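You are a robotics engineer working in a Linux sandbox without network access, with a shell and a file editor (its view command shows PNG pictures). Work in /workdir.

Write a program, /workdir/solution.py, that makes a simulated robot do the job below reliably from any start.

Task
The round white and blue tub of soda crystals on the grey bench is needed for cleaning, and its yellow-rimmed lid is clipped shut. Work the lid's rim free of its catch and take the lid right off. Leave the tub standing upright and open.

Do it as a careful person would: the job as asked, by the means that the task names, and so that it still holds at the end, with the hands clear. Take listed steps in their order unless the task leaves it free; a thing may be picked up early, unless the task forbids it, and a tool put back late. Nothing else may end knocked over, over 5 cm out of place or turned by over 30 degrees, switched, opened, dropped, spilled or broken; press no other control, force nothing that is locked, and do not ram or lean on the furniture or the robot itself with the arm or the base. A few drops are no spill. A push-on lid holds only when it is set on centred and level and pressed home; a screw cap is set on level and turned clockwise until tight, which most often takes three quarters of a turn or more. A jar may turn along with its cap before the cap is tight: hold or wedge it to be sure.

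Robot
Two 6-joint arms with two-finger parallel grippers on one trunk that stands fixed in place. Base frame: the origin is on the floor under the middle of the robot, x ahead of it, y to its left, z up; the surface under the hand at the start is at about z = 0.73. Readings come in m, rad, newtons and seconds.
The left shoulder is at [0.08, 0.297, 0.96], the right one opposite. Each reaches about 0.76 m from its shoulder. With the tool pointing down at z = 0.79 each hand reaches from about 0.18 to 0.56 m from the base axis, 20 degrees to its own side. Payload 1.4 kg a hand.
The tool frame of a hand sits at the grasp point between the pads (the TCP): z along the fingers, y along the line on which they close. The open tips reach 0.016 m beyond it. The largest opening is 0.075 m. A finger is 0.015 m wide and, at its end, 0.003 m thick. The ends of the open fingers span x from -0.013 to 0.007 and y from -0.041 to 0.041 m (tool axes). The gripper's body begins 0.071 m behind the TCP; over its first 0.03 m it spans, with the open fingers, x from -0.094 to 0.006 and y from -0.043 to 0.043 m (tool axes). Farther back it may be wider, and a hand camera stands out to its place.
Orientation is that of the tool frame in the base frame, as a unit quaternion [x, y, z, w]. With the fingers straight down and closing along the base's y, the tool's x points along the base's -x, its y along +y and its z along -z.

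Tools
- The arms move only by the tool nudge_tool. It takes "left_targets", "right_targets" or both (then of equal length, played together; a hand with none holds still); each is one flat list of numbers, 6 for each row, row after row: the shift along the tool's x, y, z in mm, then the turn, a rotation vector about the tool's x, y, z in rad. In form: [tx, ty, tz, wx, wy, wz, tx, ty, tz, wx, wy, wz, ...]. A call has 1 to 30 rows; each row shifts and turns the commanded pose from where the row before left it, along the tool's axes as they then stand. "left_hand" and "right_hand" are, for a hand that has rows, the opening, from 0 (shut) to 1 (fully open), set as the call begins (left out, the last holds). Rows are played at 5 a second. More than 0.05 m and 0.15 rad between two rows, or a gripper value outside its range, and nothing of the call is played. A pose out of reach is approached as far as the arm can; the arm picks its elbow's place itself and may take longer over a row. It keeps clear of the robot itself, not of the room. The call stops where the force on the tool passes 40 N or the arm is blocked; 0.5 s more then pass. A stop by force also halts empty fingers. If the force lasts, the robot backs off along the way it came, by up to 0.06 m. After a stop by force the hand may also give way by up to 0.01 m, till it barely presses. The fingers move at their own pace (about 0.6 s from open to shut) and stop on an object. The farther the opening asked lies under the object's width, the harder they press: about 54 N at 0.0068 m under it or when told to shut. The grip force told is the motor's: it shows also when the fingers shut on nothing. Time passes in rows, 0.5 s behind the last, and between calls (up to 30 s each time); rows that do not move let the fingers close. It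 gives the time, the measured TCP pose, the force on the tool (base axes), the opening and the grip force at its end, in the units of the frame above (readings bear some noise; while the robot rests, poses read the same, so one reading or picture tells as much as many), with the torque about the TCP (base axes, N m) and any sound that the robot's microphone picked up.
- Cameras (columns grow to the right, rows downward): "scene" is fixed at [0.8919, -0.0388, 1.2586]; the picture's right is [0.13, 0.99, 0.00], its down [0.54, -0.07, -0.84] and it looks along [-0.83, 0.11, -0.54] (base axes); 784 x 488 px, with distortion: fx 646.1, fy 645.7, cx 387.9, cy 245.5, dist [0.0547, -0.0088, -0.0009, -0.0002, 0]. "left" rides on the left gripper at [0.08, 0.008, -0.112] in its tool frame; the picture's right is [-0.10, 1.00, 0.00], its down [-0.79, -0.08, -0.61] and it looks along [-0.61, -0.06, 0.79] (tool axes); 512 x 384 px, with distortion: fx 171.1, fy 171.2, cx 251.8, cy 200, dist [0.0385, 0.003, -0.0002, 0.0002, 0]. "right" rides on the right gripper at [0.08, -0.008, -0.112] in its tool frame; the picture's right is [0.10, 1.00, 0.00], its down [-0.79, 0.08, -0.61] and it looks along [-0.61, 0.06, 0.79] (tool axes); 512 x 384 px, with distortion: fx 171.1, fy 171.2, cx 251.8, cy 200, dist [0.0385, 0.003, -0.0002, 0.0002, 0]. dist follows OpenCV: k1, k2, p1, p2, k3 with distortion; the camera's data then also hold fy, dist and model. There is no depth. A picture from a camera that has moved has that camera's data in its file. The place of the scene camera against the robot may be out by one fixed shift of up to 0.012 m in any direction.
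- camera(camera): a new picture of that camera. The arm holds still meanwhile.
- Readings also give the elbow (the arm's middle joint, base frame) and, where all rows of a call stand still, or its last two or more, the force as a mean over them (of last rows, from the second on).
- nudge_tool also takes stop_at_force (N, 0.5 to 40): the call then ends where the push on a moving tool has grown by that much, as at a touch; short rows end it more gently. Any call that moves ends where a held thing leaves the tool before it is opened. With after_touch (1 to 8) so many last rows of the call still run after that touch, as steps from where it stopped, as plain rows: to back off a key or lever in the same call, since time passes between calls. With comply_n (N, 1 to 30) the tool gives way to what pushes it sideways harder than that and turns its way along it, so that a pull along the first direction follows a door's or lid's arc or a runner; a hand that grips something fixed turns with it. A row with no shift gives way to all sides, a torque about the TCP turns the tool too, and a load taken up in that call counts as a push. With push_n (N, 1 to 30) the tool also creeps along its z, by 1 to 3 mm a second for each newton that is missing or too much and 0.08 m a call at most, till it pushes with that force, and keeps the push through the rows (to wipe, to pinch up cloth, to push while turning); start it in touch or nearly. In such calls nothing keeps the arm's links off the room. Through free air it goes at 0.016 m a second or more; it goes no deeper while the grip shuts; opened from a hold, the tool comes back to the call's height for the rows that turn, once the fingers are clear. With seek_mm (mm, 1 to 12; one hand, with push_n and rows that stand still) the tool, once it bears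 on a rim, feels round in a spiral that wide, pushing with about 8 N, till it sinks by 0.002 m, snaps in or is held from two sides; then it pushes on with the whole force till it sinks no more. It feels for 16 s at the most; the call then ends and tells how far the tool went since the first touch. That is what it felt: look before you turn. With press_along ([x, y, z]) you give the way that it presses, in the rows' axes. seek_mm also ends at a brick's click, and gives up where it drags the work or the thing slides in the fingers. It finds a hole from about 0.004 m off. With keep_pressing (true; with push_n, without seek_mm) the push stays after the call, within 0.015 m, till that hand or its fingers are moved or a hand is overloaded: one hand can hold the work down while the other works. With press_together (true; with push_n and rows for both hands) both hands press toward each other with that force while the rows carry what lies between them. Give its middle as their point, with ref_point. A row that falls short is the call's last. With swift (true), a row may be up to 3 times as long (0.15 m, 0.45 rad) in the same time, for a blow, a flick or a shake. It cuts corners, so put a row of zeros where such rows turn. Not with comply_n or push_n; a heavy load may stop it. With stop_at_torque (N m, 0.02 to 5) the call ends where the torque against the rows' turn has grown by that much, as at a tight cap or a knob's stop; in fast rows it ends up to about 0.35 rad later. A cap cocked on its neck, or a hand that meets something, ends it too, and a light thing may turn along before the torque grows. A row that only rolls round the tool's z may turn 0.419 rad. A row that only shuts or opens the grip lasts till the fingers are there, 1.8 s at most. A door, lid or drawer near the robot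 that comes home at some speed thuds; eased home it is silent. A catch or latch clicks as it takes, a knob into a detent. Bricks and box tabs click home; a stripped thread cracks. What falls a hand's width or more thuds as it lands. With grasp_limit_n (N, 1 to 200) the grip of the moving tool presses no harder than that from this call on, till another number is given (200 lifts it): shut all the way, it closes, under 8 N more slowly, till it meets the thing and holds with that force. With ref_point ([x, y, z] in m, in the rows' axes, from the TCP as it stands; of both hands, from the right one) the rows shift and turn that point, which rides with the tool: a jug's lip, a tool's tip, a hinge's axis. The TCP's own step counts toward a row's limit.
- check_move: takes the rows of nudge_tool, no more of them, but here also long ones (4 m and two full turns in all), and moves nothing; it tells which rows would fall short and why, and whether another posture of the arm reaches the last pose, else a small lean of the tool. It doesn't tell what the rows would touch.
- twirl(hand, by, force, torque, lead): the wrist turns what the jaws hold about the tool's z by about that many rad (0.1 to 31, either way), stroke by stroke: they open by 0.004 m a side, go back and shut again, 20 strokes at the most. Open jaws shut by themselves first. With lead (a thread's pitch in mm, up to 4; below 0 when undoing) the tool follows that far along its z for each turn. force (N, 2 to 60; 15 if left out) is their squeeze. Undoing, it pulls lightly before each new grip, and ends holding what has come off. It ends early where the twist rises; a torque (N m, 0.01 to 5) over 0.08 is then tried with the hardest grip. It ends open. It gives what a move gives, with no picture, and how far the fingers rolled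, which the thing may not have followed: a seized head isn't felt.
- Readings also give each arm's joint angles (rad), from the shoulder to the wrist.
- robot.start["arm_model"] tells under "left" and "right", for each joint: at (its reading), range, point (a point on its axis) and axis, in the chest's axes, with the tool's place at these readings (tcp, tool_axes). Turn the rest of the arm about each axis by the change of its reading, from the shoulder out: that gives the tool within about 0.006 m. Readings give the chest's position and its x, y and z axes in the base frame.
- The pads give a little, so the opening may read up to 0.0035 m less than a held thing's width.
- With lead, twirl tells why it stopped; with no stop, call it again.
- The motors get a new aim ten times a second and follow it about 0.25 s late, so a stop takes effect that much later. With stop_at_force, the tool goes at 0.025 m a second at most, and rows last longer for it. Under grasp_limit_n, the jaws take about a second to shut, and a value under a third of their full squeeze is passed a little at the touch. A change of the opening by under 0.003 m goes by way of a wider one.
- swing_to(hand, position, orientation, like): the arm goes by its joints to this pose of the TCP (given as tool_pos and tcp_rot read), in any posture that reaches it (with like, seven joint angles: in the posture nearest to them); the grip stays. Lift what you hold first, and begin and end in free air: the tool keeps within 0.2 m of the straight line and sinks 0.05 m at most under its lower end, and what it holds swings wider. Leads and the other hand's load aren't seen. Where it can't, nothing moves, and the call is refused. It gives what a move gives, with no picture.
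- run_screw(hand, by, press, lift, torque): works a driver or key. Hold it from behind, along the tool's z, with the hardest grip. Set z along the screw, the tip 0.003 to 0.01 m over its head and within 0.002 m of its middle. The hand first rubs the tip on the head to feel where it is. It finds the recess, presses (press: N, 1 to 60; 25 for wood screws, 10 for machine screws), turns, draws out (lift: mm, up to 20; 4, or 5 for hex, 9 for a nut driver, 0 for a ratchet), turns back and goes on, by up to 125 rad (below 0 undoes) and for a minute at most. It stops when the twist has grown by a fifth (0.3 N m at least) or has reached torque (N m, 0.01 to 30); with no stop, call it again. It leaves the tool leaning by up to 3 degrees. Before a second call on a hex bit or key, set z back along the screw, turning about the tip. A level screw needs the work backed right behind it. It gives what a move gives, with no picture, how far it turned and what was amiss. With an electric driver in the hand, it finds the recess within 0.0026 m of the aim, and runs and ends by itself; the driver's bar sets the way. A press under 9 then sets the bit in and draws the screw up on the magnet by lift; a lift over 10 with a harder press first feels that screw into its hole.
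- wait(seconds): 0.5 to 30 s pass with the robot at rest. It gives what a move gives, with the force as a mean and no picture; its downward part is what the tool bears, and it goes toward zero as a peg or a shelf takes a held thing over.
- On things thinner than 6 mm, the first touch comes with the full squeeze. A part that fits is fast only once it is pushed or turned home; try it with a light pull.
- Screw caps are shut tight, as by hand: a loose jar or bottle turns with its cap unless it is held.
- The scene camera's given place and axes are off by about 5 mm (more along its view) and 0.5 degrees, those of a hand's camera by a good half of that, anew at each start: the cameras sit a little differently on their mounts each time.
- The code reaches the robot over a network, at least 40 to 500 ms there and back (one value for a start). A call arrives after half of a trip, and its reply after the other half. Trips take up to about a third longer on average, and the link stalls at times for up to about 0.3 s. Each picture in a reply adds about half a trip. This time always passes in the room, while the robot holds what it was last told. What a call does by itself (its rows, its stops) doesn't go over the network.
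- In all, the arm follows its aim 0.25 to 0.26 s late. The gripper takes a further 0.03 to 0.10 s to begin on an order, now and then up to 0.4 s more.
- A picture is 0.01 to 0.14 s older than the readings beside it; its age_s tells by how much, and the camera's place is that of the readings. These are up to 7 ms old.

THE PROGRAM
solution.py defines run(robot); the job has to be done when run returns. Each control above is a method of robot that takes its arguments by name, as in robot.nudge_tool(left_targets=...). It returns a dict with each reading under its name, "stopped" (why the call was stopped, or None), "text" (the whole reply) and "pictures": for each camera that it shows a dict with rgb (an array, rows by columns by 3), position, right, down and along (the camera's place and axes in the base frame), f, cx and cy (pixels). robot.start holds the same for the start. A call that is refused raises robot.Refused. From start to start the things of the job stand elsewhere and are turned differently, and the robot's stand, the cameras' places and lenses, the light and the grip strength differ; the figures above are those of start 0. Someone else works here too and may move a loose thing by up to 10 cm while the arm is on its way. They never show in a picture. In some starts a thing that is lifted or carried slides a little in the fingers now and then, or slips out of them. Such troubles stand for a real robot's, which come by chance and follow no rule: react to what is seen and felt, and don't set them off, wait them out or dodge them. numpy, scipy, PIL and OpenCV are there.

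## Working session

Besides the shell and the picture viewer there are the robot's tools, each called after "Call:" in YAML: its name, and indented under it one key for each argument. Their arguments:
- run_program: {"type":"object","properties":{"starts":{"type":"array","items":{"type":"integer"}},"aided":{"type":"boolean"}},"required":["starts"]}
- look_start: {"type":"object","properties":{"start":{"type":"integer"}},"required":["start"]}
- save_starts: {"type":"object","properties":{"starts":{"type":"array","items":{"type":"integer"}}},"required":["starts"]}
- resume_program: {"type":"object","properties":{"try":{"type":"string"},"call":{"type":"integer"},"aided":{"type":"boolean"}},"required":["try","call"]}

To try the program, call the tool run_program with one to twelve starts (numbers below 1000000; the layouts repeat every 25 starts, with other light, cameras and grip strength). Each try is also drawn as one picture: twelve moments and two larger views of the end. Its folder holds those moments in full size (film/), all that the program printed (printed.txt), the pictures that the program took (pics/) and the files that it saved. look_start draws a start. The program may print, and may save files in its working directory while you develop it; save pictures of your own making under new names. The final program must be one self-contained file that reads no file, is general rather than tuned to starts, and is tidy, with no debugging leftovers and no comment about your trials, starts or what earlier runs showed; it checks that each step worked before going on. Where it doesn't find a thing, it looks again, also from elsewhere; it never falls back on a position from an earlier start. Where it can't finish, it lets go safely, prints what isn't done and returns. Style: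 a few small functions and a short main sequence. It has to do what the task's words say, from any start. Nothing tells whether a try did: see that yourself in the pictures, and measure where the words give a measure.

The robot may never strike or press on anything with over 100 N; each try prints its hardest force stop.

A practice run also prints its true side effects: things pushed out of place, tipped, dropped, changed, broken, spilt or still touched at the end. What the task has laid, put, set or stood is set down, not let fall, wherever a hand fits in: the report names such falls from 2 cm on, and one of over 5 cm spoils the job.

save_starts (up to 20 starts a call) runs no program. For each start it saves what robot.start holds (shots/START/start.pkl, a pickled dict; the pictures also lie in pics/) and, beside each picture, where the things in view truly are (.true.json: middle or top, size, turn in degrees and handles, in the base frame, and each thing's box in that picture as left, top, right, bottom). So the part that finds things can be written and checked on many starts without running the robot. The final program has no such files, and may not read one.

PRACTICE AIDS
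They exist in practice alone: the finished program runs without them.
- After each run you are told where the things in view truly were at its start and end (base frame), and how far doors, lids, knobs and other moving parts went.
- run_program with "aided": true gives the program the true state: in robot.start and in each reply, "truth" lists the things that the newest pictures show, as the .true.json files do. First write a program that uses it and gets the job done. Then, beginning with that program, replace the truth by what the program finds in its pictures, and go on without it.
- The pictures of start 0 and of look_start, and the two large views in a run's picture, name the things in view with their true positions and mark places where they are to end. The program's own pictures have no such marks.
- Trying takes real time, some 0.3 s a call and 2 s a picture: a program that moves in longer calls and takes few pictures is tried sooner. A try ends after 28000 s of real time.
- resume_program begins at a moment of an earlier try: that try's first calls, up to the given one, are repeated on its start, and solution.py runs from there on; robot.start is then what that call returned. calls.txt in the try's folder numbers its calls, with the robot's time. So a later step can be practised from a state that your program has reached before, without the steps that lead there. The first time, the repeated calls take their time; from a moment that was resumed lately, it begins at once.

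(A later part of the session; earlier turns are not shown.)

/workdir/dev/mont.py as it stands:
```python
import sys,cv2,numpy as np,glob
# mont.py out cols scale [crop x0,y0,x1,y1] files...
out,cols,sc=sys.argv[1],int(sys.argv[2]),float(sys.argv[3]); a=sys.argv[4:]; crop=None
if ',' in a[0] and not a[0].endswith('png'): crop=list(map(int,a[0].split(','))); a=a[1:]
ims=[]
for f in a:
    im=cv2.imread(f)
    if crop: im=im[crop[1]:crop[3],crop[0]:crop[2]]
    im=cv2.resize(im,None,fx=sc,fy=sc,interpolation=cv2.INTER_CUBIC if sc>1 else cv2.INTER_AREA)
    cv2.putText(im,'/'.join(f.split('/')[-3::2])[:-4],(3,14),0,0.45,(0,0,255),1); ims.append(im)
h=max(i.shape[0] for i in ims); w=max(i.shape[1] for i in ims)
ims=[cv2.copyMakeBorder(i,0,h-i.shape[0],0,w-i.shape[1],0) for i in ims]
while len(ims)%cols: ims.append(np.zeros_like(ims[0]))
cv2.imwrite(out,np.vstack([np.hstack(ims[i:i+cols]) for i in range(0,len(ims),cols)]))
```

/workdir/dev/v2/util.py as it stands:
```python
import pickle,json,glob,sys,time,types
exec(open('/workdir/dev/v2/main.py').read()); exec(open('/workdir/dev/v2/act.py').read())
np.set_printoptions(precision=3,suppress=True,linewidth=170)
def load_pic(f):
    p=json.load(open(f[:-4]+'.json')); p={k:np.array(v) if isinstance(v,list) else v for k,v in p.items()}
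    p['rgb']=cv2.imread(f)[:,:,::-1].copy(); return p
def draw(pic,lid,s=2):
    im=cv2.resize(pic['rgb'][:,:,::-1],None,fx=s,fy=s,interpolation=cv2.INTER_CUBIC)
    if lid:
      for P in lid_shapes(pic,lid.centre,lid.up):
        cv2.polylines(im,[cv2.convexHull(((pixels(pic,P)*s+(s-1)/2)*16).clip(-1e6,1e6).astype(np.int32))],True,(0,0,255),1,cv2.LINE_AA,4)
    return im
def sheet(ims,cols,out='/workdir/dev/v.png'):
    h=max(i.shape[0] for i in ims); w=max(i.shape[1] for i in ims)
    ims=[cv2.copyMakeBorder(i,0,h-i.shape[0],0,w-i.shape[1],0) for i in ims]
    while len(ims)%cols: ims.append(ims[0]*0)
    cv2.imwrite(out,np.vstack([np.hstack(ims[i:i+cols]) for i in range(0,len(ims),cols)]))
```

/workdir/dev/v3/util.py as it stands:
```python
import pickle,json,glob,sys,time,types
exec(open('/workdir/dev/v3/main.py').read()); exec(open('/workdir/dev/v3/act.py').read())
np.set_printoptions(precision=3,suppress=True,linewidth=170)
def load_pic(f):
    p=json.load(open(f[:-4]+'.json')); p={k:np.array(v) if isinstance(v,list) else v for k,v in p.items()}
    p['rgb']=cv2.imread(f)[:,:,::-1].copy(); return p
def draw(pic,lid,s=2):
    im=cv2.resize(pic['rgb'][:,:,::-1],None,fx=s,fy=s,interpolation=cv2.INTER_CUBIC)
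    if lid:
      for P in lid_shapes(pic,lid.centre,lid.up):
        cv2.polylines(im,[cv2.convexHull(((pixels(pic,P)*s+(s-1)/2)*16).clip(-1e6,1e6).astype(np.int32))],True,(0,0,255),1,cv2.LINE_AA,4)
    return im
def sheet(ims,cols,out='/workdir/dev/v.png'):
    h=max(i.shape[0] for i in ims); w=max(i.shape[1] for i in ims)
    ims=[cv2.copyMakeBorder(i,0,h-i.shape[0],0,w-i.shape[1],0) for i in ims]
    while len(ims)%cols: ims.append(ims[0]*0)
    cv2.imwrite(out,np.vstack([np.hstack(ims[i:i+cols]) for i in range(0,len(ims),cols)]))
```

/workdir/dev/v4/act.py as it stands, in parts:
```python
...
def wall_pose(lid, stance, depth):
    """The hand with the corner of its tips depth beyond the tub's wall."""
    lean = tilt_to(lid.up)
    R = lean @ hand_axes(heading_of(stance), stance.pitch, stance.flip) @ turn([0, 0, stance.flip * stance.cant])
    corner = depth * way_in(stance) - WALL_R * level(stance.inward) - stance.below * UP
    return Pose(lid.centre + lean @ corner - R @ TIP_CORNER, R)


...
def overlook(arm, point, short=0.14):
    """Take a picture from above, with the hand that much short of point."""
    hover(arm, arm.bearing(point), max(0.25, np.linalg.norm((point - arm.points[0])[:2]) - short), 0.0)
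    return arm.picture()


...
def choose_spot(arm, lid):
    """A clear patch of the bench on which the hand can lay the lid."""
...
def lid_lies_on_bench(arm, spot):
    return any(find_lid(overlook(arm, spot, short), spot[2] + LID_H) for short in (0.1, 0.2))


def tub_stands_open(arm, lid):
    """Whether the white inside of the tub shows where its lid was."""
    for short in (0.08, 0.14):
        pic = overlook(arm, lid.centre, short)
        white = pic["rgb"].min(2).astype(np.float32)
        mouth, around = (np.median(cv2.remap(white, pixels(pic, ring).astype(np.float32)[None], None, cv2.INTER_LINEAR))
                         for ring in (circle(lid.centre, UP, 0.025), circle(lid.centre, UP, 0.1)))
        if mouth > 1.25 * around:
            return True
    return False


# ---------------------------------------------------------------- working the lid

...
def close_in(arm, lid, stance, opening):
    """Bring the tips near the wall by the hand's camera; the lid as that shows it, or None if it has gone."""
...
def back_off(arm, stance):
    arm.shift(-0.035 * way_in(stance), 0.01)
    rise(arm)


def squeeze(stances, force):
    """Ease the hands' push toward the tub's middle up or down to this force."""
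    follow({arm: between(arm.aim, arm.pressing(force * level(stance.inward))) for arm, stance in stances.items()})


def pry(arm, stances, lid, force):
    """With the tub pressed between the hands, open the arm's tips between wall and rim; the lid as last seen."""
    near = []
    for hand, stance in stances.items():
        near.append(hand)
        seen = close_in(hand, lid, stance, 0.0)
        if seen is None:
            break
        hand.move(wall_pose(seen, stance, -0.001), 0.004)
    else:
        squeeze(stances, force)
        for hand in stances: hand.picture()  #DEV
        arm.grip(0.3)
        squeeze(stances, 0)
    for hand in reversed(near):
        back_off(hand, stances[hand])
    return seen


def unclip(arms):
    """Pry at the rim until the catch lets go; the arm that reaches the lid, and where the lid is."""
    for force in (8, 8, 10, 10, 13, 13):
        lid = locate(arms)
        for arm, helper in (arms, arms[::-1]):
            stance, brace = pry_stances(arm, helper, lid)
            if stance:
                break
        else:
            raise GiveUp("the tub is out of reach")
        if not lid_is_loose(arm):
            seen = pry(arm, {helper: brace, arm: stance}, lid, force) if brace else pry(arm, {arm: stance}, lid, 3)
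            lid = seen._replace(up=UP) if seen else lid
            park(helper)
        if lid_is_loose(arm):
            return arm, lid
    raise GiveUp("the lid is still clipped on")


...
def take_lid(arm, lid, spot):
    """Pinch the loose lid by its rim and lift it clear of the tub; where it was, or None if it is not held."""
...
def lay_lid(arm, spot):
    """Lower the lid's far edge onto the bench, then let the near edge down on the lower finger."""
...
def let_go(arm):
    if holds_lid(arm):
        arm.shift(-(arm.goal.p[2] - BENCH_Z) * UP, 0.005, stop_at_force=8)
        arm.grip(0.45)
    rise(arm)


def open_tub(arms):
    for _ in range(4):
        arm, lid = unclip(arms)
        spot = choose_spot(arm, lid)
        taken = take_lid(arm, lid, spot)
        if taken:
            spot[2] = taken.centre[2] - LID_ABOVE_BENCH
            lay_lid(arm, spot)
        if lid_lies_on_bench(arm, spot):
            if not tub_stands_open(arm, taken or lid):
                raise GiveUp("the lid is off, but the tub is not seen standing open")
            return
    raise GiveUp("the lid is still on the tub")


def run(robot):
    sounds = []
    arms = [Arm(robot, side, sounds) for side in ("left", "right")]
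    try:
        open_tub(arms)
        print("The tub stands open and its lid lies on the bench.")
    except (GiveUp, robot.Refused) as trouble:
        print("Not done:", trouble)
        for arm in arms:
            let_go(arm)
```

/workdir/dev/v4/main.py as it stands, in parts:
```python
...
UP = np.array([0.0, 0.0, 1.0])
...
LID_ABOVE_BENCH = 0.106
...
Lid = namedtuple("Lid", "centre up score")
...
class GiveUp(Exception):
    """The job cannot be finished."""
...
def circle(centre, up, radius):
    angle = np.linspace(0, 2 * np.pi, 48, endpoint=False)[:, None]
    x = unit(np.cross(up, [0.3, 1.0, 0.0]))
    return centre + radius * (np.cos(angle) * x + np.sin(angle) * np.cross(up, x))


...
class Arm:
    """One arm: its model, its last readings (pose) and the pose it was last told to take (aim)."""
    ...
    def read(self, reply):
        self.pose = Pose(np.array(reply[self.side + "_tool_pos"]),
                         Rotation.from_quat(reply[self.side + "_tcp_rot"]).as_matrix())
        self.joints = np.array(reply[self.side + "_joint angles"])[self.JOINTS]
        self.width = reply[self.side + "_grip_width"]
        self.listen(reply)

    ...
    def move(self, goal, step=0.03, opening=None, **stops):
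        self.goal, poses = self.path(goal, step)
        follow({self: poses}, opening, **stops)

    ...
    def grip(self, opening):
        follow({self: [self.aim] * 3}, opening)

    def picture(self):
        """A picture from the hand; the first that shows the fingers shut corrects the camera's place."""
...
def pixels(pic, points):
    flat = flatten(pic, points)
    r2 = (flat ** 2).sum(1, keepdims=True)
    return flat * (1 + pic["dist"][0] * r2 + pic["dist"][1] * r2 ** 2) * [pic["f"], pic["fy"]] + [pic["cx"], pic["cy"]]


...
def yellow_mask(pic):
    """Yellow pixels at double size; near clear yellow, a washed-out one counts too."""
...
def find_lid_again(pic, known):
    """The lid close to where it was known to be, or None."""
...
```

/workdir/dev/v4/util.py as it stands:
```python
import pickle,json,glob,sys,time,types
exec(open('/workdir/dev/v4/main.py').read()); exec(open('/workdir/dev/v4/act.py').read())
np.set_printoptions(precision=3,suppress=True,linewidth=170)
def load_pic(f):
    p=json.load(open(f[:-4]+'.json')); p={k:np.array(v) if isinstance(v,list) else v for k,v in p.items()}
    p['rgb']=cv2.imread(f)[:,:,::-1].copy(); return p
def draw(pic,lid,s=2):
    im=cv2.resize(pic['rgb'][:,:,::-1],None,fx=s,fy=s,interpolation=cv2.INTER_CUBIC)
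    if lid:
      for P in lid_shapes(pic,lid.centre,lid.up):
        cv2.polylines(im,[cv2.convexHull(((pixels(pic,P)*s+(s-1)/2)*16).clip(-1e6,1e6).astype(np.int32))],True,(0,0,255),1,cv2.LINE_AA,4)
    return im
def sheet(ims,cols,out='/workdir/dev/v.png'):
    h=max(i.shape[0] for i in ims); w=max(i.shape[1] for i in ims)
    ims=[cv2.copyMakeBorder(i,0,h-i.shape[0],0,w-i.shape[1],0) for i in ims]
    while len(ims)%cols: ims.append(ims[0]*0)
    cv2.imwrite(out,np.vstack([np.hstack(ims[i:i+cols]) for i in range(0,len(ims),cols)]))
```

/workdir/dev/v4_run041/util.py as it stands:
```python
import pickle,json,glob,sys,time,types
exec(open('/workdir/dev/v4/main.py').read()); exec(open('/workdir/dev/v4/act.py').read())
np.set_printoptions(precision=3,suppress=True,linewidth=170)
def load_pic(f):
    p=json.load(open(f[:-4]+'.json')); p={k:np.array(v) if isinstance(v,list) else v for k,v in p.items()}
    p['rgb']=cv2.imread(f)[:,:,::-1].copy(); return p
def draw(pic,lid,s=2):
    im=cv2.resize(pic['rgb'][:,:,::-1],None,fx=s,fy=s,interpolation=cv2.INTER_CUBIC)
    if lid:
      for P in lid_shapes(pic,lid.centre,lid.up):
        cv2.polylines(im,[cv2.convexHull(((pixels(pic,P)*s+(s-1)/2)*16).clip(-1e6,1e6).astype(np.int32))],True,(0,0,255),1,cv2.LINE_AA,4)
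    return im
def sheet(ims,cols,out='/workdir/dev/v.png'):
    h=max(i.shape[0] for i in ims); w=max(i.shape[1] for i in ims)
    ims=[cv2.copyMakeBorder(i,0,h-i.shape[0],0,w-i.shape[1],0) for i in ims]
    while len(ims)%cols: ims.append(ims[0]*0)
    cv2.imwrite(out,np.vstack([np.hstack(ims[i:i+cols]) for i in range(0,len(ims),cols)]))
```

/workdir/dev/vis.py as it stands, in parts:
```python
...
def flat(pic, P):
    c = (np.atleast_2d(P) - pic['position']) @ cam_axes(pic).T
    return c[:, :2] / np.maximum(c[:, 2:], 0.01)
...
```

Call:
run_program:
  starts: [420,545,537,522,501,513]

```text
start 420: the program ran to its end; ended at 105 s after 70 calls; force stops 0; side effects: none; picture: runs/044_start420/film.png
truly, at the start (base frame, m): soda crystals tub middle [0.692, 0.061, 0.784], turned 116.0 degrees; light switch middle [0.441, -0.377, 0.782], turned to 60.0 degrees (shut 0.0, open 60.0); vice switch middle [0.391, -0.426, 0.782], turned to 0.0 degrees (shut 0.0, open 60.0); lid middle [0.692, 0.061, 0.836], turned 116.0 degrees
truly, at the end (base frame, m): soda crystals tub middle [0.693, 0.059, 0.784], turned 116.0 degrees; program switch middle [0.338, -0.48, 0.782], turned to 0.0 degrees (shut 0.0, open 60.0); vice switch middle [0.391, -0.426, 0.782], turned to 0.0 degrees (shut 0.0, open 60.0); light switch middle [0.441, -0.377, 0.782], turned to 60.0 degrees (shut 0.0, open 60.0); table button middle [0.288, -0.531, 0.775], slid to -0.0 (shut 0.0, open 0.004); main switch middle [0.491, -0.431, 0.795], turned to 90.0 degrees (shut 0.0, open 90.0); reset button middle [0.256, -0.563, 0.775], slid to -0.0 (shut 0.0, open 0.004); stop button middle [0.225, -0.595, 0.775], slid to -0.0 (shut 0.0, open 0.004); lid middle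 [0.523, -0.019, 0.735], turned 131.0 degrees; start button middle [0.193, -0.627, 0.775], slid to -0.0 (shut 0.0, open 0.004); emergency stop middle [0.246, -0.673, 0.807], slid to 0.0 (shut 0.0, open 0.008); aluminium blank middle [0.618, -0.339, 0.771], turned -135.0 degrees
truly, parts that move: light switch turns from 0 (shut) to 60 (open) degrees: 60 at the start, 60 to 60 on the way, 60 at the end; vice switch turns from 0 (shut) to 60 (open) degrees: 0 at the start, 0 to 0 on the way, 0 at the end; program switch turns from 0 (shut) to 60 (open) degrees: 0 at the start, 0 to 0 on the way, 0 at the end; table button slides from 0 (shut) to 4 (open) mm: -0 at the start, -0 to -0 on the way, -0 at the end; main switch turns from 0 (shut) to 90 (open) degrees: 90 at the start, 90 to 90 on the way, 90 at the end; reset button slides from 0 (shut) to 4 (open) mm: -0 at the start, -0 to -0 on the way, -0 at the end; stop button slides from 0 (shut) to 4 (open) mm: -0 at the start, -0 to -0 on the way, -0 at the end; emergency stop slides from 0 (shut) to 8 (open) mm: 0 at the start, 0 to 0 on the way, 0 at the end
Not done: the lid is off, but the tub is not seen standing open

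start 545: the program ran to its end; ended at 102 s after 67 calls; force stops 0; side effects: none; picture: runs/044_start545/film.png
truly, at the start (base frame, m): soda crystals tub middle [0.692, 0.061, 0.784], turned 116.0 degrees; light switch middle [0.441, -0.377, 0.782], turned to 60.0 degrees (shut 0.0, open 60.0); vice switch middle [0.391, -0.427, 0.782], turned to 0.0 degrees (shut 0.0, open 60.0); main switch middle [0.491, -0.431, 0.795], turned to 90.0 degrees (shut 0.0, open 90.0); aluminium blank middle [0.618, -0.339, 0.771], turned -135.0 degrees; program switch middle [0.338, -0.48, 0.782], turned to 0.0 degrees (shut 0.0, open 60.0); aluminium blank middle [0.678, -0.279, 0.771], turned -135.0 degrees; blank rack middle [0.666, -0.327, 0.741], turned -135.0 degrees; lid middle [0.692, 0.061, 0.836], turned 116.0 degrees; table button middle [0.288, -0.531, 0.775], slid to -0.0 (shut 0.0, open 0.004); aluminium blank middle [0.714, -0.314, 0.771], turned -135.0 degrees; reset button middle [0.256, -0.563, 0.775], slid to -0.0 (shut 0.0, open 0.004)
truly, at the end (base frame, m): soda crystals tub middle [0.691, 0.06, 0.784], turned 120.0 degrees; program switch middle [0.338, -0.48, 0.782], turned to 0.0 degrees (shut 0.0, open 60.0); vice switch middle [0.391, -0.427, 0.782], turned to 0.0 degrees (shut 0.0, open 60.0); light switch middle [0.441, -0.377, 0.782], turned to 60.0 degrees (shut 0.0, open 60.0); table button middle [0.288, -0.531, 0.775], slid to -0.0 (shut 0.0, open 0.004); main switch middle [0.491, -0.431, 0.795], turned to 90.0 degrees (shut 0.0, open 90.0); reset button middle [0.256, -0.563, 0.775], slid to -0.0 (shut 0.0, open 0.004); stop button middle [0.224, -0.595, 0.775], slid to -0.0 (shut 0.0, open 0.004); lid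 middle [0.527, -0.031, 0.735], turned 129.0 degrees; start button middle [0.193, -0.627, 0.775], slid to -0.0 (shut 0.0, open 0.004); emergency stop middle [0.246, -0.673, 0.807], slid to 0.0 (shut 0.0, open 0.008); aluminium blank middle [0.618, -0.339, 0.771], turned -135.0 degrees
truly, parts that move: light switch turns from 0 (shut) to 60 (open) degrees: 60 at the start, 60 to 60 on the way, 60 at the end; vice switch turns from 0 (shut) to 60 (open) degrees: 0 at the start, 0 to 0 on the way, 0 at the end; main switch turns from 0 (shut) to 90 (open) degrees: 90 at the start, 90 to 90 on the way, 90 at the end; program switch turns from 0 (shut) to 60 (open) degrees: 0 at the start, 0 to 0 on the way, 0 at the end; table button slides from 0 (shut) to 4 (open) mm: -0 at the start, -0 to -0 on the way, -0 at the end; reset button slides from 0 (shut) to 4 (open) mm: -0 at the start, -0 to -0 on the way, -0 at the end; stop button slides from 0 (shut) to 4 (open) mm: -0 at the start, -0 to -0 on the way, -0 at the end; start button slides from 0 (shut) to 4 (open) mm: -0 at the start, -0 to -0 on the way, -0 at the end
Not done: the lid is off, but the tub is not seen standing open

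start 537: the program ran to its end; ended at 116 s after 67 calls; force stops 0; side effects: none; picture: runs/044_start537/film.png
truly, at the start (base frame, m): soda crystals tub middle [0.702, 0.1, 0.784], turned -65.0 degrees; aluminium blank middle [0.529, -0.333, 0.771], turned -135.0 degrees; aluminium blank middle [0.589, -0.273, 0.771], turned -135.0 degrees; lid middle [0.702, 0.1, 0.836], turned -65.0 degrees; light switch middle [0.476, -0.412, 0.782], turned to 60.0 degrees (shut 0.0, open 60.0); blank rack middle [0.577, -0.321, 0.741], turned -135.0 degrees; aluminium blank middle [0.625, -0.309, 0.771], turned -135.0 degrees; vice switch middle [0.427, -0.462, 0.782], turned to 0.0 degrees (shut 0.0, open 60.0)
truly, at the end (base frame, m): soda crystals tub middle [0.705, 0.096, 0.784], turned -65.0 degrees; program switch middle [0.374, -0.515, 0.782], turned to 0.0 degrees (shut 0.0, open 60.0); vice switch middle [0.427, -0.462, 0.782], turned to 0.0 degrees (shut 0.0, open 60.0); table button middle [0.324, -0.567, 0.775], slid to -0.0 (shut 0.0, open 0.004); light switch middle [0.476, -0.412, 0.782], turned to 60.0 degrees (shut 0.0, open 60.0); reset button middle [0.292, -0.598, 0.775], slid to -0.0 (shut 0.0, open 0.004); main switch middle [0.526, -0.467, 0.795], turned to 90.0 degrees (shut 0.0, open 90.0); stop button middle [0.26, -0.63, 0.775], slid to -0.0 (shut 0.0, open 0.004); aluminium blank middle [0.529, -0.333, 0.771], turned -135.0 degrees; lid middle [0.6, -0.04, 0.735], turned -47.0 degrees; start button middle [0.228, -0.662, 0.775], slid to -0.0 (shut 0.0, open 0.004); emergency stop middle [0.282, -0.708, 0.807], slid to 0.0 (shut 0.0, open 0.008); blank rack middle [0.577, -0.321, 0.741], turned -135.0 degrees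; aluminium blank middle [0.589, -0.273, 0.771], turned -135.0 degrees; aluminium blank middle [0.625, -0.309, 0.771], turned -135.0 degrees
truly, parts that move: light switch turns from 0 (shut) to 60 (open) degrees: 60 at the start, 60 to 60 on the way, 60 at the end; vice switch turns from 0 (shut) to 60 (open) degrees: 0 at the start, 0 to 0 on the way, 0 at the end; main switch turns from 0 (shut) to 90 (open) degrees: 90 at the start, 90 to 90 on the way, 90 at the end; program switch turns from 0 (shut) to 60 (open) degrees: 0 at the start, 0 to 0 on the way, 0 at the end; table button slides from 0 (shut) to 4 (open) mm: -0 at the start, -0 to -0 on the way, -0 at the end; reset button slides from 0 (shut) to 4 (open) mm: -0 at the start, -0 to -0 on the way, -0 at the end; stop button slides from 0 (shut) to 4 (open) mm: -0 at the start, -0 to -0 on the way, -0 at the end; start button slides from 0 (shut) to 4 (open) mm: -0 at the start, -0 to -0 on the way, -0 at the end
The tub stands open and its lid lies on the bench.

start 522: the program ran to its end; ended at 162 s after 124 calls; force stops 0; side effects: none; picture: runs/044_start522/film.png
truly, at the start (base frame, m): soda crystals tub middle [0.404, 0.008, 0.784], turned -58.0 degrees; lid middle [0.404, 0.008, 0.836], turned -58.0 degrees; aluminium blank middle [0.574, -0.168, 0.771], turned -90.0 degrees; aluminium blank middle [0.574, -0.253, 0.771], turned -90.0 degrees; aluminium blank middle [0.624, -0.168, 0.771], turned -90.0 degrees; blank rack middle [0.599, -0.21, 0.741], turned -90.0 degrees; milled heart middle [0.6, 0.028, 0.743], turned -93.0 degrees; parts tray middle [0.599, 0.03, 0.739], turned -89.0 degrees; light switch middle [0.478, -0.405, 0.782], turned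 to 60.0 degrees (shut 0.0, open 60.0); milled heart middle [0.6, 0.094, 0.743], turned -86.0 degrees; chip brush middle [0.579, 0.3, 0.738], turned -86.0 degrees; main switch middle [0.552, -0.408, 0.795], turned to 90.0 degrees (shut 0.0, open 90.0); vice switch middle [0.478, -0.475, 0.782], turned to 0.0 degrees (shut 0.0, open 60.0)
truly, at the end (base frame, m): soda crystals tub middle [0.406, 0.012, 0.784], turned -61.0 degrees; light switch middle [0.478, -0.405, 0.782], turned to 60.0 degrees (shut 0.0, open 60.0); vice switch middle [0.478, -0.475, 0.782], turned to 0.0 degrees (shut 0.0, open 60.0); lid middle [0.374, -0.264, 0.735], turned -48.0 degrees; program switch middle [0.478, -0.55, 0.782], turned to 0.0 degrees (shut 0.0, open 60.0); main switch middle [0.552, -0.408, 0.795], turned to 90.0 degrees (shut 0.0, open 90.0); table button middle [0.479, -0.622, 0.775], slid to -0.0 (shut 0.0, open 0.004); milled heart middle [0.6, 0.094, 0.743], turned -86.0 degrees; milled heart middle [0.6, 0.028, 0.743], turned -93.0 degrees; parts tray middle [0.599, 0.03, 0.739], turned -89.0 degrees; aluminium blank middle [0.574, -0.253, 0.771], turned -90.0 degrees; reset button middle [0.479, -0.667, 0.775], slid to -0.0 (shut 0.0, open 0.004); aluminium blank middle [0.574, -0.168, 0.771], turned -90.0 degrees; stop button middle [0.479, -0.712, 0.775], slid to -0.0 (shut 0.0, open 0.004); chip brush middle [0.579, 0.3, 0.738], turned -86.0 degrees; aluminium blank middle [0.624, -0.168, 0.771], turned -90.0 degrees
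truly, parts that move: light switch turns from 0 (shut) to 60 (open) degrees: 60 at the start, 60 to 60 on the way, 60 at the end; main switch turns from 0 (shut) to 90 (open) degrees: 90 at the start, 90 to 90 on the way, 90 at the end; vice switch turns from 0 (shut) to 60 (open) degrees: 0 at the start, 0 to 0 on the way, 0 at the end; program switch turns from 0 (shut) to 60 (open) degrees: 0 at the start, 0 to 0 on the way, 0 at the end; table button slides from 0 (shut) to 4 (open) mm: -0 at the start, -0 to -0 on the way, -0 at the end; reset button slides from 0 (shut) to 4 (open) mm: -0 at the start, -0 to -0 on the way, -0 at the end; stop button slides from 0 (shut) to 4 (open) mm: -0 at the start, -0 to -0 on the way, -0 at the end
The tub stands open and its lid lies on the bench.

start 501: the program ran to its end; ended at 102 s after 63 calls; force stops 0; side effects: none; picture: runs/044_start501/film.png
truly, at the start (base frame, m): soda crystals tub middle [0.615, 0.047, 0.784], turned -45.0 degrees; lid middle [0.615, 0.047, 0.836], turned -45.0 degrees; light switch middle [0.335, -0.412, 0.782], turned to 60.0 degrees (shut 0.0, open 60.0); aluminium blank middle [0.509, -0.371, 0.771], turned -135.0 degrees; aluminium blank middle [0.569, -0.311, 0.771], turned -135.0 degrees; vice switch middle [0.285, -0.462, 0.782], turned to 0.0 degrees (shut 0.0, open 60.0); main switch middle [0.385, -0.467, 0.795], turned to 90.0 degrees (shut 0.0, open 90.0); blank rack middle [0.557, -0.358, 0.741], turned -135.0 degrees; aluminium blank middle [0.604, -0.346, 0.771], turned -135.0 degrees; program switch middle [0.232, -0.515, 0.782], turned to 0.0 degrees (shut 0.0, open 60.0)
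truly, at the end (base frame, m): soda crystals tub middle [0.615, 0.046, 0.784], turned -45.0 degrees; light switch middle [0.335, -0.412, 0.782], turned to 60.0 degrees (shut 0.0, open 60.0); vice switch middle [0.285, -0.462, 0.782], turned to 0.0 degrees (shut 0.0, open 60.0); main switch middle [0.385, -0.467, 0.795], turned to 90.0 degrees (shut 0.0, open 90.0); program switch middle [0.232, -0.515, 0.782], turned to 0.0 degrees (shut 0.0, open 60.0); lid middle [0.462, -0.045, 0.735], turned -31.0 degrees; table button middle [0.182, -0.567, 0.775], slid to -0.0 (shut 0.0, open 0.004); aluminium blank middle [0.509, -0.371, 0.771], turned -135.0 degrees; reset button middle [0.15, -0.598, 0.775], slid to -0.0 (shut 0.0, open 0.004); aluminium blank middle [0.569, -0.311, 0.771], turned -135.0 degrees; blank rack middle [0.557, -0.358, 0.741], turned -135.0 degrees; stop button middle [0.118, -0.63, 0.775], slid to -0.0 (shut 0.0, open 0.004); aluminium blank middle [0.604, -0.346, 0.771], turned -135.0 degrees; emergency stop middle [0.14, -0.708, 0.807], slid to 0.0 (shut 0.0, open 0.008); start button middle [0.087, -0.662, 0.775], slid to -0.0 (shut 0.0, open 0.004)
truly, parts that move: light switch turns from 0 (shut) to 60 (open) degrees: 60 at the start, 60 to 60 on the way, 60 at the end; vice switch turns from 0 (shut) to 60 (open) degrees: 0 at the start, 0 to 0 on the way, 0 at the end; main switch turns from 0 (shut) to 90 (open) degrees: 90 at the start, 90 to 90 on the way, 90 at the end; program switch turns from 0 (shut) to 60 (open) degrees: 0 at the start, 0 to 0 on the way, 0 at the end; table button slides from 0 (shut) to 4 (open) mm: -0 at the start, -0 to -0 on the way, -0 at the end; reset button slides from 0 (shut) to 4 (open) mm: -0 at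 the start, -0 to -0 on the way, -0 at the end; stop button slides from 0 (shut) to 4 (open) mm: -0 at the start, -0 to -0 on the way, -0 at the end; emergency stop slides from 0 (shut) to 8 (open) mm: 0 at the start, 0 to 0 on the way, 0 at the end
The tub stands open and its lid lies on the bench.

start 513: the program ran to its end; ended at 109 s after 63 calls; force stops 0; side effects: none; picture: runs/044_start513/film.png
truly, at the start (base frame, m): soda crystals tub middle [0.643, 0.126, 0.784], turned 69.0 degrees; lid middle [0.643, 0.126, 0.836], turned 69.0 degrees; light switch middle [0.405, -0.412, 0.782], turned to 60.0 degrees (shut 0.0, open 60.0); aluminium blank middle [0.551, -0.342, 0.771], turned -135.0 degrees; aluminium blank middle [0.611, -0.282, 0.771], turned -135.0 degrees
truly, at the end (base frame, m): soda crystals tub middle [0.653, 0.116, 0.784], turned 68.0 degrees; vice switch middle [0.356, -0.462, 0.782], turned to 0.0 degrees (shut 0.0, open 60.0); light switch middle [0.405, -0.412, 0.782], turned to 60.0 degrees (shut 0.0, open 60.0); program switch middle [0.303, -0.515, 0.782], turned to 0.0 degrees (shut 0.0, open 60.0); main switch middle [0.456, -0.467, 0.795], turned to 90.0 degrees (shut 0.0, open 90.0); table button middle [0.253, -0.567, 0.775], slid to -0.0 (shut 0.0, open 0.004); reset button middle [0.221, -0.598, 0.775], slid to -0.0 (shut 0.0, open 0.004); lid middle [0.543, -0.017, 0.735], turned 81.0 degrees; aluminium blank middle [0.551, -0.342, 0.771], turned -135.0 degrees; stop button middle [0.189, -0.63, 0.775], slid to -0.0 (shut 0.0, open 0.004); start button middle [0.157, -0.662, 0.775], slid to -0.0 (shut 0.0, open 0.004); emergency stop middle [0.211, -0.708, 0.807], slid to 0.0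 (shut 0.0, open 0.008); blank rack middle [0.599, -0.33, 0.741], turned -135.0 degrees; aluminium blank middle [0.611, -0.282, 0.771], turned -135.0 degrees; aluminium blank middle [0.647, -0.318, 0.771], turned -135.0 degrees
truly, parts that move: light switch turns from 0 (shut) to 60 (open) degrees: 60 at the start, 60 to 60 on the way, 60 at the end; vice switch turns from 0 (shut) to 60 (open) degrees: 0 at the start, 0 to 0 on the way, 0 at the end; main switch turns from 0 (shut) to 90 (open) degrees: 90 at the start, 90 to 90 on the way, 90 at the end; program switch turns from 0 (shut) to 60 (open) degrees: 0 at the start, 0 to 0 on the way, 0 at the end; table button slides from 0 (shut) to 4 (open) mm: -0 at the start, -0 to -0 on the way, -0 at the end; reset button slides from 0 (shut) to 4 (open) mm: -0 at the start, -0 to -0 on the way, -0 at the end; emergency stop slides from 0 (shut) to 8 (open) mm: 0 at the start, 0 to 0 on the way, 0 at the end; stop button slides from 0 (shut) to 4 (open) mm: -0 at the start, -0 to -0 on the way, -0 at the end
The tub stands open and its lid lies on the bench.
```

```bash
cd /workdir; python3 dev/sum.py 044; grep -c check runs/044_*/log.txt; python3 dev/mont.py /tmp/m.png 3 1.0 $(ls runs/044_start420/c*.jpg | tail -3) $(ls runs/044_start545/c*.jpg | tail -3); grep -v check runs/044_start522/log.txt | cut -c1-200 | sed -n 30,75p
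```

```text
== 044_start420
F- F.64 locate=Lid([689.2 68.4 836. ; 
 PRY F.70 g25.1/b13.5/a87/s.73 g12.3/b19.9/a99/s.70 g9.0/b20.2/a99/s.73 | F.46 g30.2/b8.8/a-76/s.99 g8.2/b13.2/a-80/s.98 | g-0.1/b22.2/a102/s.72 g-2.7/b15.5/a-80/s.98 <26:heard: pop> choose_spot=[539.7 -20.5 730. ]; 
 PINCH F.64 g36.5/b-0.4/a-42/s.97 g9.0/b2.6/a-42/s.96 | g-0.6/b-0.8/a-39/s.80 g-20.2/b0.2/a-38/s.77 take_lid=Lid([708.4 58.4 810.1; F.85 lid_lies_on_bench=True; tub_stands_open=False;
== 044_start501
F.76 locate=Lid([631.9 44. 836. ; 
 PRY F.80 g30.5/b19.7/a97/s.75 g9.7/b22.6/a98/s.76 | F.72 g33.9/b12.1/a-83/s.97 g8.2/b13.0/a-84/s.99 | g-2.7/b22.2/a99/s.73 g-5.4/b10.8/a-82/s.99 <21:heard: pop> choose_spot=[455.7 -53.1 730. ]; 
 PINCH F.76 g30.4/b0.3/a-52/s.95 g10.0/b0.4/a-47/s.96 | g-3.8/b0.8/a-45/s.79 g-20.7/b-0.1/a-45/s.79 take_lid=Lid([601.4 43. 851.1; F.95 lid_lies_on_bench=True; tub_stands_open=True;
== 044_start513
F.74 locate=Lid([638.4 116. 836. ; 
 PRY F.75 g27.0/b13.5/a85/s.72 g8.6/b20.8/a101/s.74 | F.67 g34.3/b10.2/a-80/s.97 g7.5/b13.7/a-83/s.98 | g-1.6/b24.7/a112/s.72 g3.3/b10.5/a-85/s.98 <21:heard: pop> choose_spot=[544.6 -19.1 730. ]; 
 PINCH F.85 g31.8/b4.4/a-39/s.96 g10.0/b-0.6/a-36/s.95 | g7.7/b0.0/a-39/s.84 g-10.7/b0.3/a-34/s.73 take_lid=Lid([645.7 121.5 838.8; F.97 lid_lies_on_bench=True; tub_stands_open=True;
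== 044_start522
F.78 locate=Lid([399.5 19. 836. ; 
 PRY F.81 g32.7/b20.0/a73/s.82 g10.3/b23.0/a80/s.76 | F.62 g30.0/b11.7/a-98/s.90 g6.4/b13.1/a-103/s.86 | g-0.5/b20.6/a85/s.73 g-5.4/b14.3/a-100/s.79 F.78 locate=Lid([401.3 22. 836. ; 
 PRY F.79 g32.2/b21.5/a75/s.77 g11.3/b24.5/a81/s.71 | F.67 g28.8/b12.8/a-99/s.93 g6.8/b13.5/a-103/s.83 | g-0.9/b16.3/a83/s.73 g-6.5/b14.3/a-100/s.80 <48:heard: pop> choose_spot=[ 372.5 -268.9 730. ]; 
 PINCH F.62 g28.1/b-2.1/a-70/s.78 g10.8/b2.9/a-67/s.83 | g-0.1/b0.4/a-66/s.72 g-19.7/b0.6/a-61/s.65 take_lid=Lid([400. 20.2 838.9; F.93 lid_lies_on_bench=True; tub_stands_open=True;
== 044_start537
F.80 locate=Lid([696.3 93.6 836. ; 
 PRY F.81 g28.5/b24.3/a88/s.89 g7.1/b23.6/a92/s.83 g4.1/b21.4/a95/s.82 g6.1/b21.2/a99/s.84 | F.70 g32.7/b9.0/a-78/s.96 g8.2/b11.6/a-82/s.96 | g-1.9/b23.8/a105/s.82 g-0.5/b10.9/a-83/s.98 <25:heard: pop> choose_spot=[595.9 -43.7 730. ]; 
 PINCH F.77 g32.3/b1.8/a-41/s.97 g6.7/b-1.6/a-38/s.92 | g0.9/b0.2/a-38/s.88 g-13.1/b0.4/a-35/s.76 take_lid=Lid([689.7 94.9 847.1; F.89 lid_lies_on_bench=True; tub_stands_open=True;
== 044_start545
F.75 locate=Lid([701.6 62.1 836. ; 
 PRY F.75 g22.9/b15.0/a80/s.86 g27.0/b18.6/a91/s.95 g9.3/b19.8/a100/s.92 | F.48 g36.0/b11.1/a-74/s.97 g8.8/b12.3/a-80/s.97 | g-9.6/b20.0/a96/s.68 g-5.3/b13.5/a-79/s.96 <23:heard: pop> choose_spot=[547.8 -35.5 730. ]; 
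 PINCH F.70 g35.2/b-1.7/a-44/s.97 g8.9/b0.5/a-42/s.97 | g-4.6/b-0.5/a-40/s.85 g-24.3/b-0.2/a-40/s.75 take_lid=Lid([704.3 58.5 810.6; F.79 lid_lies_on_bench=True; tub_stands_open=False;
runs/044_start420/log.txt:2
runs/044_start501/log.txt:2
runs/044_start513/log.txt:2
runs/044_start522/log.txt:34
runs/044_start537/log.txt:2
runs/044_start545/log.txt:2
17 t=28.7 l 3 rows [418.9  86.6 824.2] F [0.5, -0.1, -3.7] w 0.0 39.8 q [ 0.11  1.11  2.1  -1.44  0.29  1.86]
18 t=31.4 l 10 rows [413.1  80.6 822.5] F [-0.2, 4.8, 0.6] w 0.0 40.1 q [ 0.13  1.11  2.1  -1.42  0.28  1.85] RF [1.4, -5.0, -1.1]
19 camera right
  geo gap -0.5 below 20.6 slant 30 lead -0.41 pitch 29.8 az 85 score 0.73
20 camera left
  geo gap -5.4 below 14.3 slant -19 lead 0.07 pitch 3.9 az -100 score 0.79
21 t=34.6 l 3 rows [412.2  80.7 818.8] F [1.7, 5.8, -2.4] w 0.0219 0.1 q [ 0.13  1.11  2.11 -1.39  0.28  1.82]
22 t=37.3 l 10 rows [415.5  84.3 817.8] F [-1.3, 0.6, -1.0] w 0.0216 0.0 q [ 0.12  1.11  2.11 -1.39  0.3   1.83] RF [1.0, 0.5, -2.5]
23 t=38.8 l 4 rows [421.2 121.  824.4] F [2.6, -1.8, -4.2] w 0.0219 0.1 q [ 0.02  1.07  2.11 -1.29  0.2   1.74]
24 t=40.3 l 4 rows [419.5 120.8 920.9] F [1.7, -0.4, -3.3] w 0.0219 0.1 q [ 0.02  0.71  2.23 -1.07  0.2   1.76]
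25 t=41.9 r 4 rows [382.9 -89.4 821.9] F [1.5, 1.5, -1.6] w 0.0 41.6 q [ 0.26  0.5   2.61 -0.92  1.05  1.24]
26 t=43.4 r 4 rows [381.7 -91.4 919.6] F [1.0, 0.5, -3.8] w 0.0 41.8 q [ 0.26  0.05  2.54 -0.39  1.05  1.24]
27 t=46.8 r 13 rows [ 307.9 -405.2 1006.4] F [1.7, 1.1, -0.7] w 0.0 41.3 q [-0.4  -0.    1.7   1.26  1.57 -0.  ]
28 t=50.9 l 17 rows [ 321.9  234.1 1006.8] F [-2.3, 1.5, -4.5] w 0.0219 0.0 q [ 0.25  0.    1.7   1.26  1.57 -0.  ]
29 t=51.9 r 1 rows [ 308.6 -405.1 1003.7] F [-3.7, 0.9, -1.4] w 0.0 41.2 q [-0.4   0.01  1.7   1.26  1.57 -0.  ]
30 camera scene
  find_lid -> Lid([401.3  22.  839.9] [ 0.006 -0.003] 0.78)
  locate -> Lid([401.3  22.  836. ] [0. 0.] 0.78)
  pry_stances -> (St(in -105 sl 25 p 3 c 23 -1) St(in 83 sl 33 p 30 c 0 1))
31 t=56.6 r 13 rows [348.8 -87.3 894.8] F [-1.3, 0.7, 0.0] w 0.0 41.6 q [ 0.31  0.04  2.69 -0.53  1.09  1.26]
32 camera right
  find_lid -> Lid([405.9  11.2 833.4] [ 0.02  -0.002] 0.79)
33 t=59.0 r 5 rows [383.1 -87.7 818.7] F [-1.0, 0.9, 0.5] w 0.0 41.6 q [ 0.27  0.51  2.6  -0.9   1.05  1.25]
34 camera right
  geo gap 32.2 below 21.5 slant 21 lead -0.45 pitch 29.9 az 75 score 0.77
35 t=62.0 r 4 rows [394.2 -66.5 816.1] F [-1.0, -2.1, 4.0] w 0.0 41.4 q [ 0.33  0.54  2.52 -0.86  1.11  1.28]
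36 camera right
  geo gap 11.3 below 24.5 slant 26 lead -0.43 pitch 30.5 az 81 score 0.71
  close_in -> Lid([407.9  13.3 831.6] [0.026 0.008] 0.71)
37 t=65.1 r 5 rows [397.4 -56.5 821.7] F [-0.8, -1.4, -4.2] w 0.0 41.8 q [ 0.36  0.54  2.5  -0.86  1.13  1.3 ]
38 t=69.1 l 16 rows [407.4 139.4 888.1] F [0.9, 1.9, 3.1] w 0.0 42.0 q [-0.03  0.79  2.26 -1.12  0.15  1.61]
39 camera left
  find_lid -> Lid([402.2  16.7 839.6] [0.054 0.022] 0.67)
40 t=71.3 l 4 rows [420.5 115.8 822.2] F [-2.6, 2.5, 6.1] w 0.0 41.4 q [ 0.04  1.13  2.09 -1.46  0.21  1.83]
41 camera left
  geo gap 28.8 below 12.8 slant -19 lead 0.07 pitch 3.0 az -99 score 0.93
42 t=74.2 l 4 rows [420.3  95.2 822.2] F [-2.1, 0.9, 0.7] w 0.0 41.5 q [ 0.09  1.14  2.09 -1.49  0.26  1.9 ]
43 camera left
  geo gap 6.8 below 13.5 slant -23 lead 0.12 pitch 2.1 az -103 score 0.83
  close_in -> Lid([404.5  19.1 840. ] [0.089 0.01 ] 0.83)
44 t=76.8 l 3 rows [419.9  89.7 824.3] F [0.6, 0.5, -3.2] w 0.0 41.8 q [ 0.1   1.11  2.1  -1.42  0.28  1.85]
45 t=79.5 l 10 rows [413.8  83.8 822.7] F [0.8, 4.5, 3.0] w 0.0 41.2 q [ 0.12  1.11  2.1  -1.42  0.27  1.84] RF [-1.7, -5.0, 1.9]
46 camera right
  geo gap -0.9 below 16.3 slant 28 lead -0.42 pitch 29.8 az 83 score 0.73
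47 camera left
  geo gap -6.5 below 14.3 slant -18 lead 0.07 pitch 3.4 az -100 score 0.80
```

View /tmp/m.png

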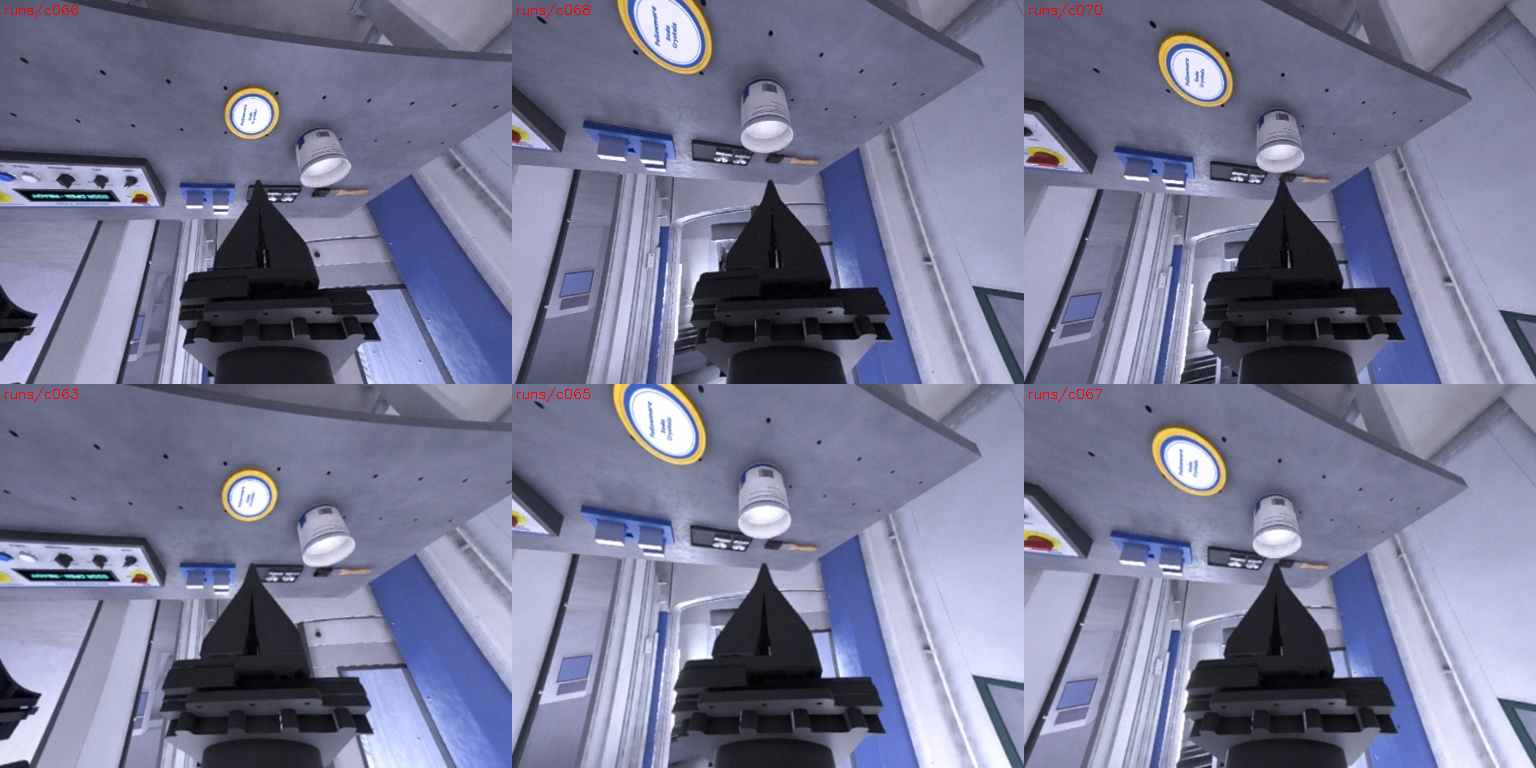

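```bash
cd /workdir/dev/v4; cat > t8.py <<'E'
exec(open('util.py').read())
def mouth_contrast(pic, lid):
    white = cv2.GaussianBlur(pic["rgb"].min(2).astype(np.float32), (0, 0), 0.7) + 10
    shifts = np.mgrid[-12:13, -12:13, :1].reshape(3, -1).T * 0.005
    def shade(radius):
        where = pixels(pic, (shifts[:, None] + circle(lid.centre, UP, radius)).reshape(-1, 3)).astype(np.float32)
        return cv2.remap(white, where.reshape(len(shifts), -1, 2), None, cv2.INTER_LINEAR)
    inner=np.minimum(shade(0.046),shade(0.02))
    r=np.median(inner / shade(0.066), 1); i=r.argmax()
    return r[i], shifts[i]
ims=[]
for r in sorted(glob.glob('../../runs/04[124]_*')):
    log=open(r+'/log.txt').read(); m=re.findall(r'take_lid -> Lid\(\[(.*?)\]',log)
    if not m: continue
    lid=Lid(np.array(m[-1].split(),float)/1000,UP,1)
    fs=sorted(glob.glob(r+'/pics/*left.png'))
    pic=load_pic(fs[-1]); a,s=mouth_contrast(pic,lid)
    neg=[mouth_contrast(pic,lid._replace(centre=lid.centre+d))[0] for d in ([0,0.15,0],[0,-.15,0],[.15,0,0],[-.15,0,0])]
    print(r[-12:],f'{a:.2f}',s[:2],np.round(neg,2))
E
python3 t8.py
```

```text
041_start400 1.78 [ 0.02  -0.025] [ nan 1.08 1.1   nan]
041_start409 1.52 [ 0.02 -0.02] [ nan 1.06 1.06  nan]
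041_start413 1.61 [ 0.02 -0.01] [1.03 1.05 1.08  nan]
041_start414 1.59 [ 0.02  -0.005] [1.03 1.08 1.06  nan]
041_start415 1.50 [ 0.   -0.01] [ nan 1.04 1.03  nan]
041_start417 1.59 [0.005 0.005] [ nan 1.06 1.04  nan]
041_start419 1.70 [-0.015  0.   ] [1.17 1.06 1.3   nan]
041_start422 1.71 [ 0.005 -0.005] [ nan 1.21 1.1   nan]
041_start423 1.68 [-0.015  0.005] [ nan 1.07 1.31  nan]
042_start502 1.66 [ 0.045 -0.02 ] [1.11 1.15 1.07 1.06]
042_start510 1.62 [0.02  0.005] [1.14 1.04 1.25  nan]
042_start512 1.65 [ 0.01  -0.005] [1.05 1.03 1.07  nan]
042_start520 1.66 [-0.03   0.005] [1.02 1.17 1.03  nan]
042_start524 1.65 [0.005 0.01 ] [1.08 1.1  1.02 1.08]
044_start420 1.61 [-0.035  0.01 ] [1.02 1.19 1.26 1.22]
044_start501 1.48 [0.025 0.   ] [1.05 1.16 1.16  nan]
044_start513 1.63 [ 0.01  -0.015] [1.03 1.06 1.3   nan]
044_start522 1.69 [-0.005  0.01 ] [ nan 1.16 1.11  nan]
044_start537 1.70 [0.015 0.005] [1.05 1.05 1.05  nan]
044_start545 1.69 [-0.035  0.015] [1.02 1.17 1.4  1.19]/workdir/dev/v4/t8.py:9: RuntimeWarning: divide by zero encountered in divide
  r=np.median(inner / shade(0.066), 1); i=r.argmax()
/workdir/dev/v4/t8.py:9: RuntimeWarning: invalid value encountered in divide
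  r=np.median(inner / shade(0.066), 1); i=r.argmax()
```

```bash
cd /workdir/dev/v4; python3 - <<'E'
a=open('act.py').read()
i=a.index('def tub_stands_open'); j=a.index('# ---------------------------------------------------------------- working the lid')
a=a[:i]+'''def shows_open_mouth(pic, centre):
    """Whether a white disc of the tub's width, with no yellow across it, shows near centre."""
    centres = centre + np.mgrid[-12:13, -12:13, :1].reshape(3, -1, 1).T.reshape(-1, 1, 3) * 0.005

    def sample(image, radius):
        where = pixels(pic, (centres + circle(0, UP, radius)).reshape(-1, 3)).astype(np.float32)
        return cv2.remap(image, where.reshape(len(centres), -1, 2), None, cv2.INTER_LINEAR, None, cv2.BORDER_REPLICATE)

    white, yellow = pic["rgb"].min(2).astype(np.float32) + 10, yellow_mask(pic)[::2, ::2]
    contrast = np.median(np.minimum(sample(white, 0.02), sample(white, 0.046)) / sample(white, 0.066), 1)
    covered = np.mean([sample(yellow, radius) for radius in (0.015, 0.03, 0.045)], (0, 2))
    return contrast.max() > 1.3 and covered[contrast.argmax()] < 0.02


def tub_stands_open(arm, lid):
    return any(shows_open_mouth(overlook(arm, lid.centre, short), lid.centre) for short in (0.08, 0.14))


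'''+a[j:]
i=a.index('def pry(arm'); j=a.index('def unclip')
a=a[:i]+'''def set_on_wall(stances, seen):
    """Put the tips to the wall, unless the tub has moved since the hands last saw it."""
    now = {arm: find_lid_again(arm.picture(), lid) for arm, lid in seen.items()}
    if not all(now[arm] and np.linalg.norm(now[arm].centre - seen[arm].centre) < 0.012 for arm in seen):
        return False
    for arm, stance in stances.items():
        arm.move(wall_pose(now[arm], stance, -0.001), 0.004)
    return True


def pry(arm, stances, lid, force):
    """With the tub pressed between the hands, open the arm's tips between wall and rim; the lid as last seen."""
    seen = {}
    for hand, stance in stances.items():
        if all(seen.values()):
            seen[hand] = close_in(hand, lid, stance, 0.0)
    if all(seen.values()) and set_on_wall(stances, seen):
        squeeze(stances, force)
        for hand in stances: hand.picture()  #DEV
        arm.grip(0.3)
        squeeze(stances, 0)
    for hand in reversed(seen):
        back_off(hand, stances[hand])
    return seen.get(arm)


'''+a[j:]
i=a.index('def open_tub'); 
a=a[:i]+'''def open_tub(arms):
    """Take the lid off the tub; whether it is then seen lying flat on the bench."""
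    for _ in range(4):
        arm, lid = unclip(arms)
        spot = choose_spot(arm, lid)
        taken = take_lid(arm, lid, spot)
        if taken:
            spot[2] = taken.centre[2] - LID_ABOVE_BENCH
            lay_lid(arm, spot)
        if tub_stands_open(arm, taken or lid):
            return lid_lies_on_bench(arm, spot)
    raise GiveUp("the tub is not seen standing open")


def run(robot):
    sounds = []
    arms = [Arm(robot, side, sounds) for side in ("left", "right")]
    try:
        laid = open_tub(arms)
        print("The tub stands open;", "its lid lies on the bench." if laid else "its lid is not seen lying flat.")
    except (GiveUp, robot.Refused) as trouble:
        print("Not done:", trouble)
        for arm in arms:
            let_go(arm)
'''
a=a.replace("centres = centre + np.mgrid[-12:13, -12:13, :1].reshape(3, -1, 1).T.reshape(-1, 1, 3) * 0.005","centres = centre + np.mgrid[-12:13, -12:13, :1].T.reshape(-1, 1, 3) * 0.005")
open('act.py','w').write(a)
E
cat > t8.py <<'E'
exec(open('util.py').read())
for r in sorted(glob.glob('../../runs/04[124]_*')):
    log=open(r+'/log.txt').read(); m=re.findall(r'take_lid -> Lid\(\[(.*?)\]',log)
    if not m: continue
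    c=np.array(m[-1].split(),float)/1000
    fs=sorted(glob.glob(r+'/pics/*left.png')); P=[load_pic(f) for f in fs]
    print(r[-12:],''.join('O' if shows_open_mouth(p,c) else '.' for p in P if p['position'][2]>1.03))
E
python3 t8.py
```

```text
041_start400 ..OO
041_start409 O.OO
041_start413 O.OO
041_start414 ...OO
041_start415 ..OO
041_start417 O.OO
041_start419 ..OO
041_start422 ..OO
041_start423 ..OO
042_start502 O.OO
042_start510 ..OO
042_start512 ..OO
042_start520 ..OO
042_start524 ..OO
044_start420 ...OOO
044_start501 ..OO
044_start513 ..OO
044_start522 ...OO
044_start537 ..OO
044_start545 ..OOO
```

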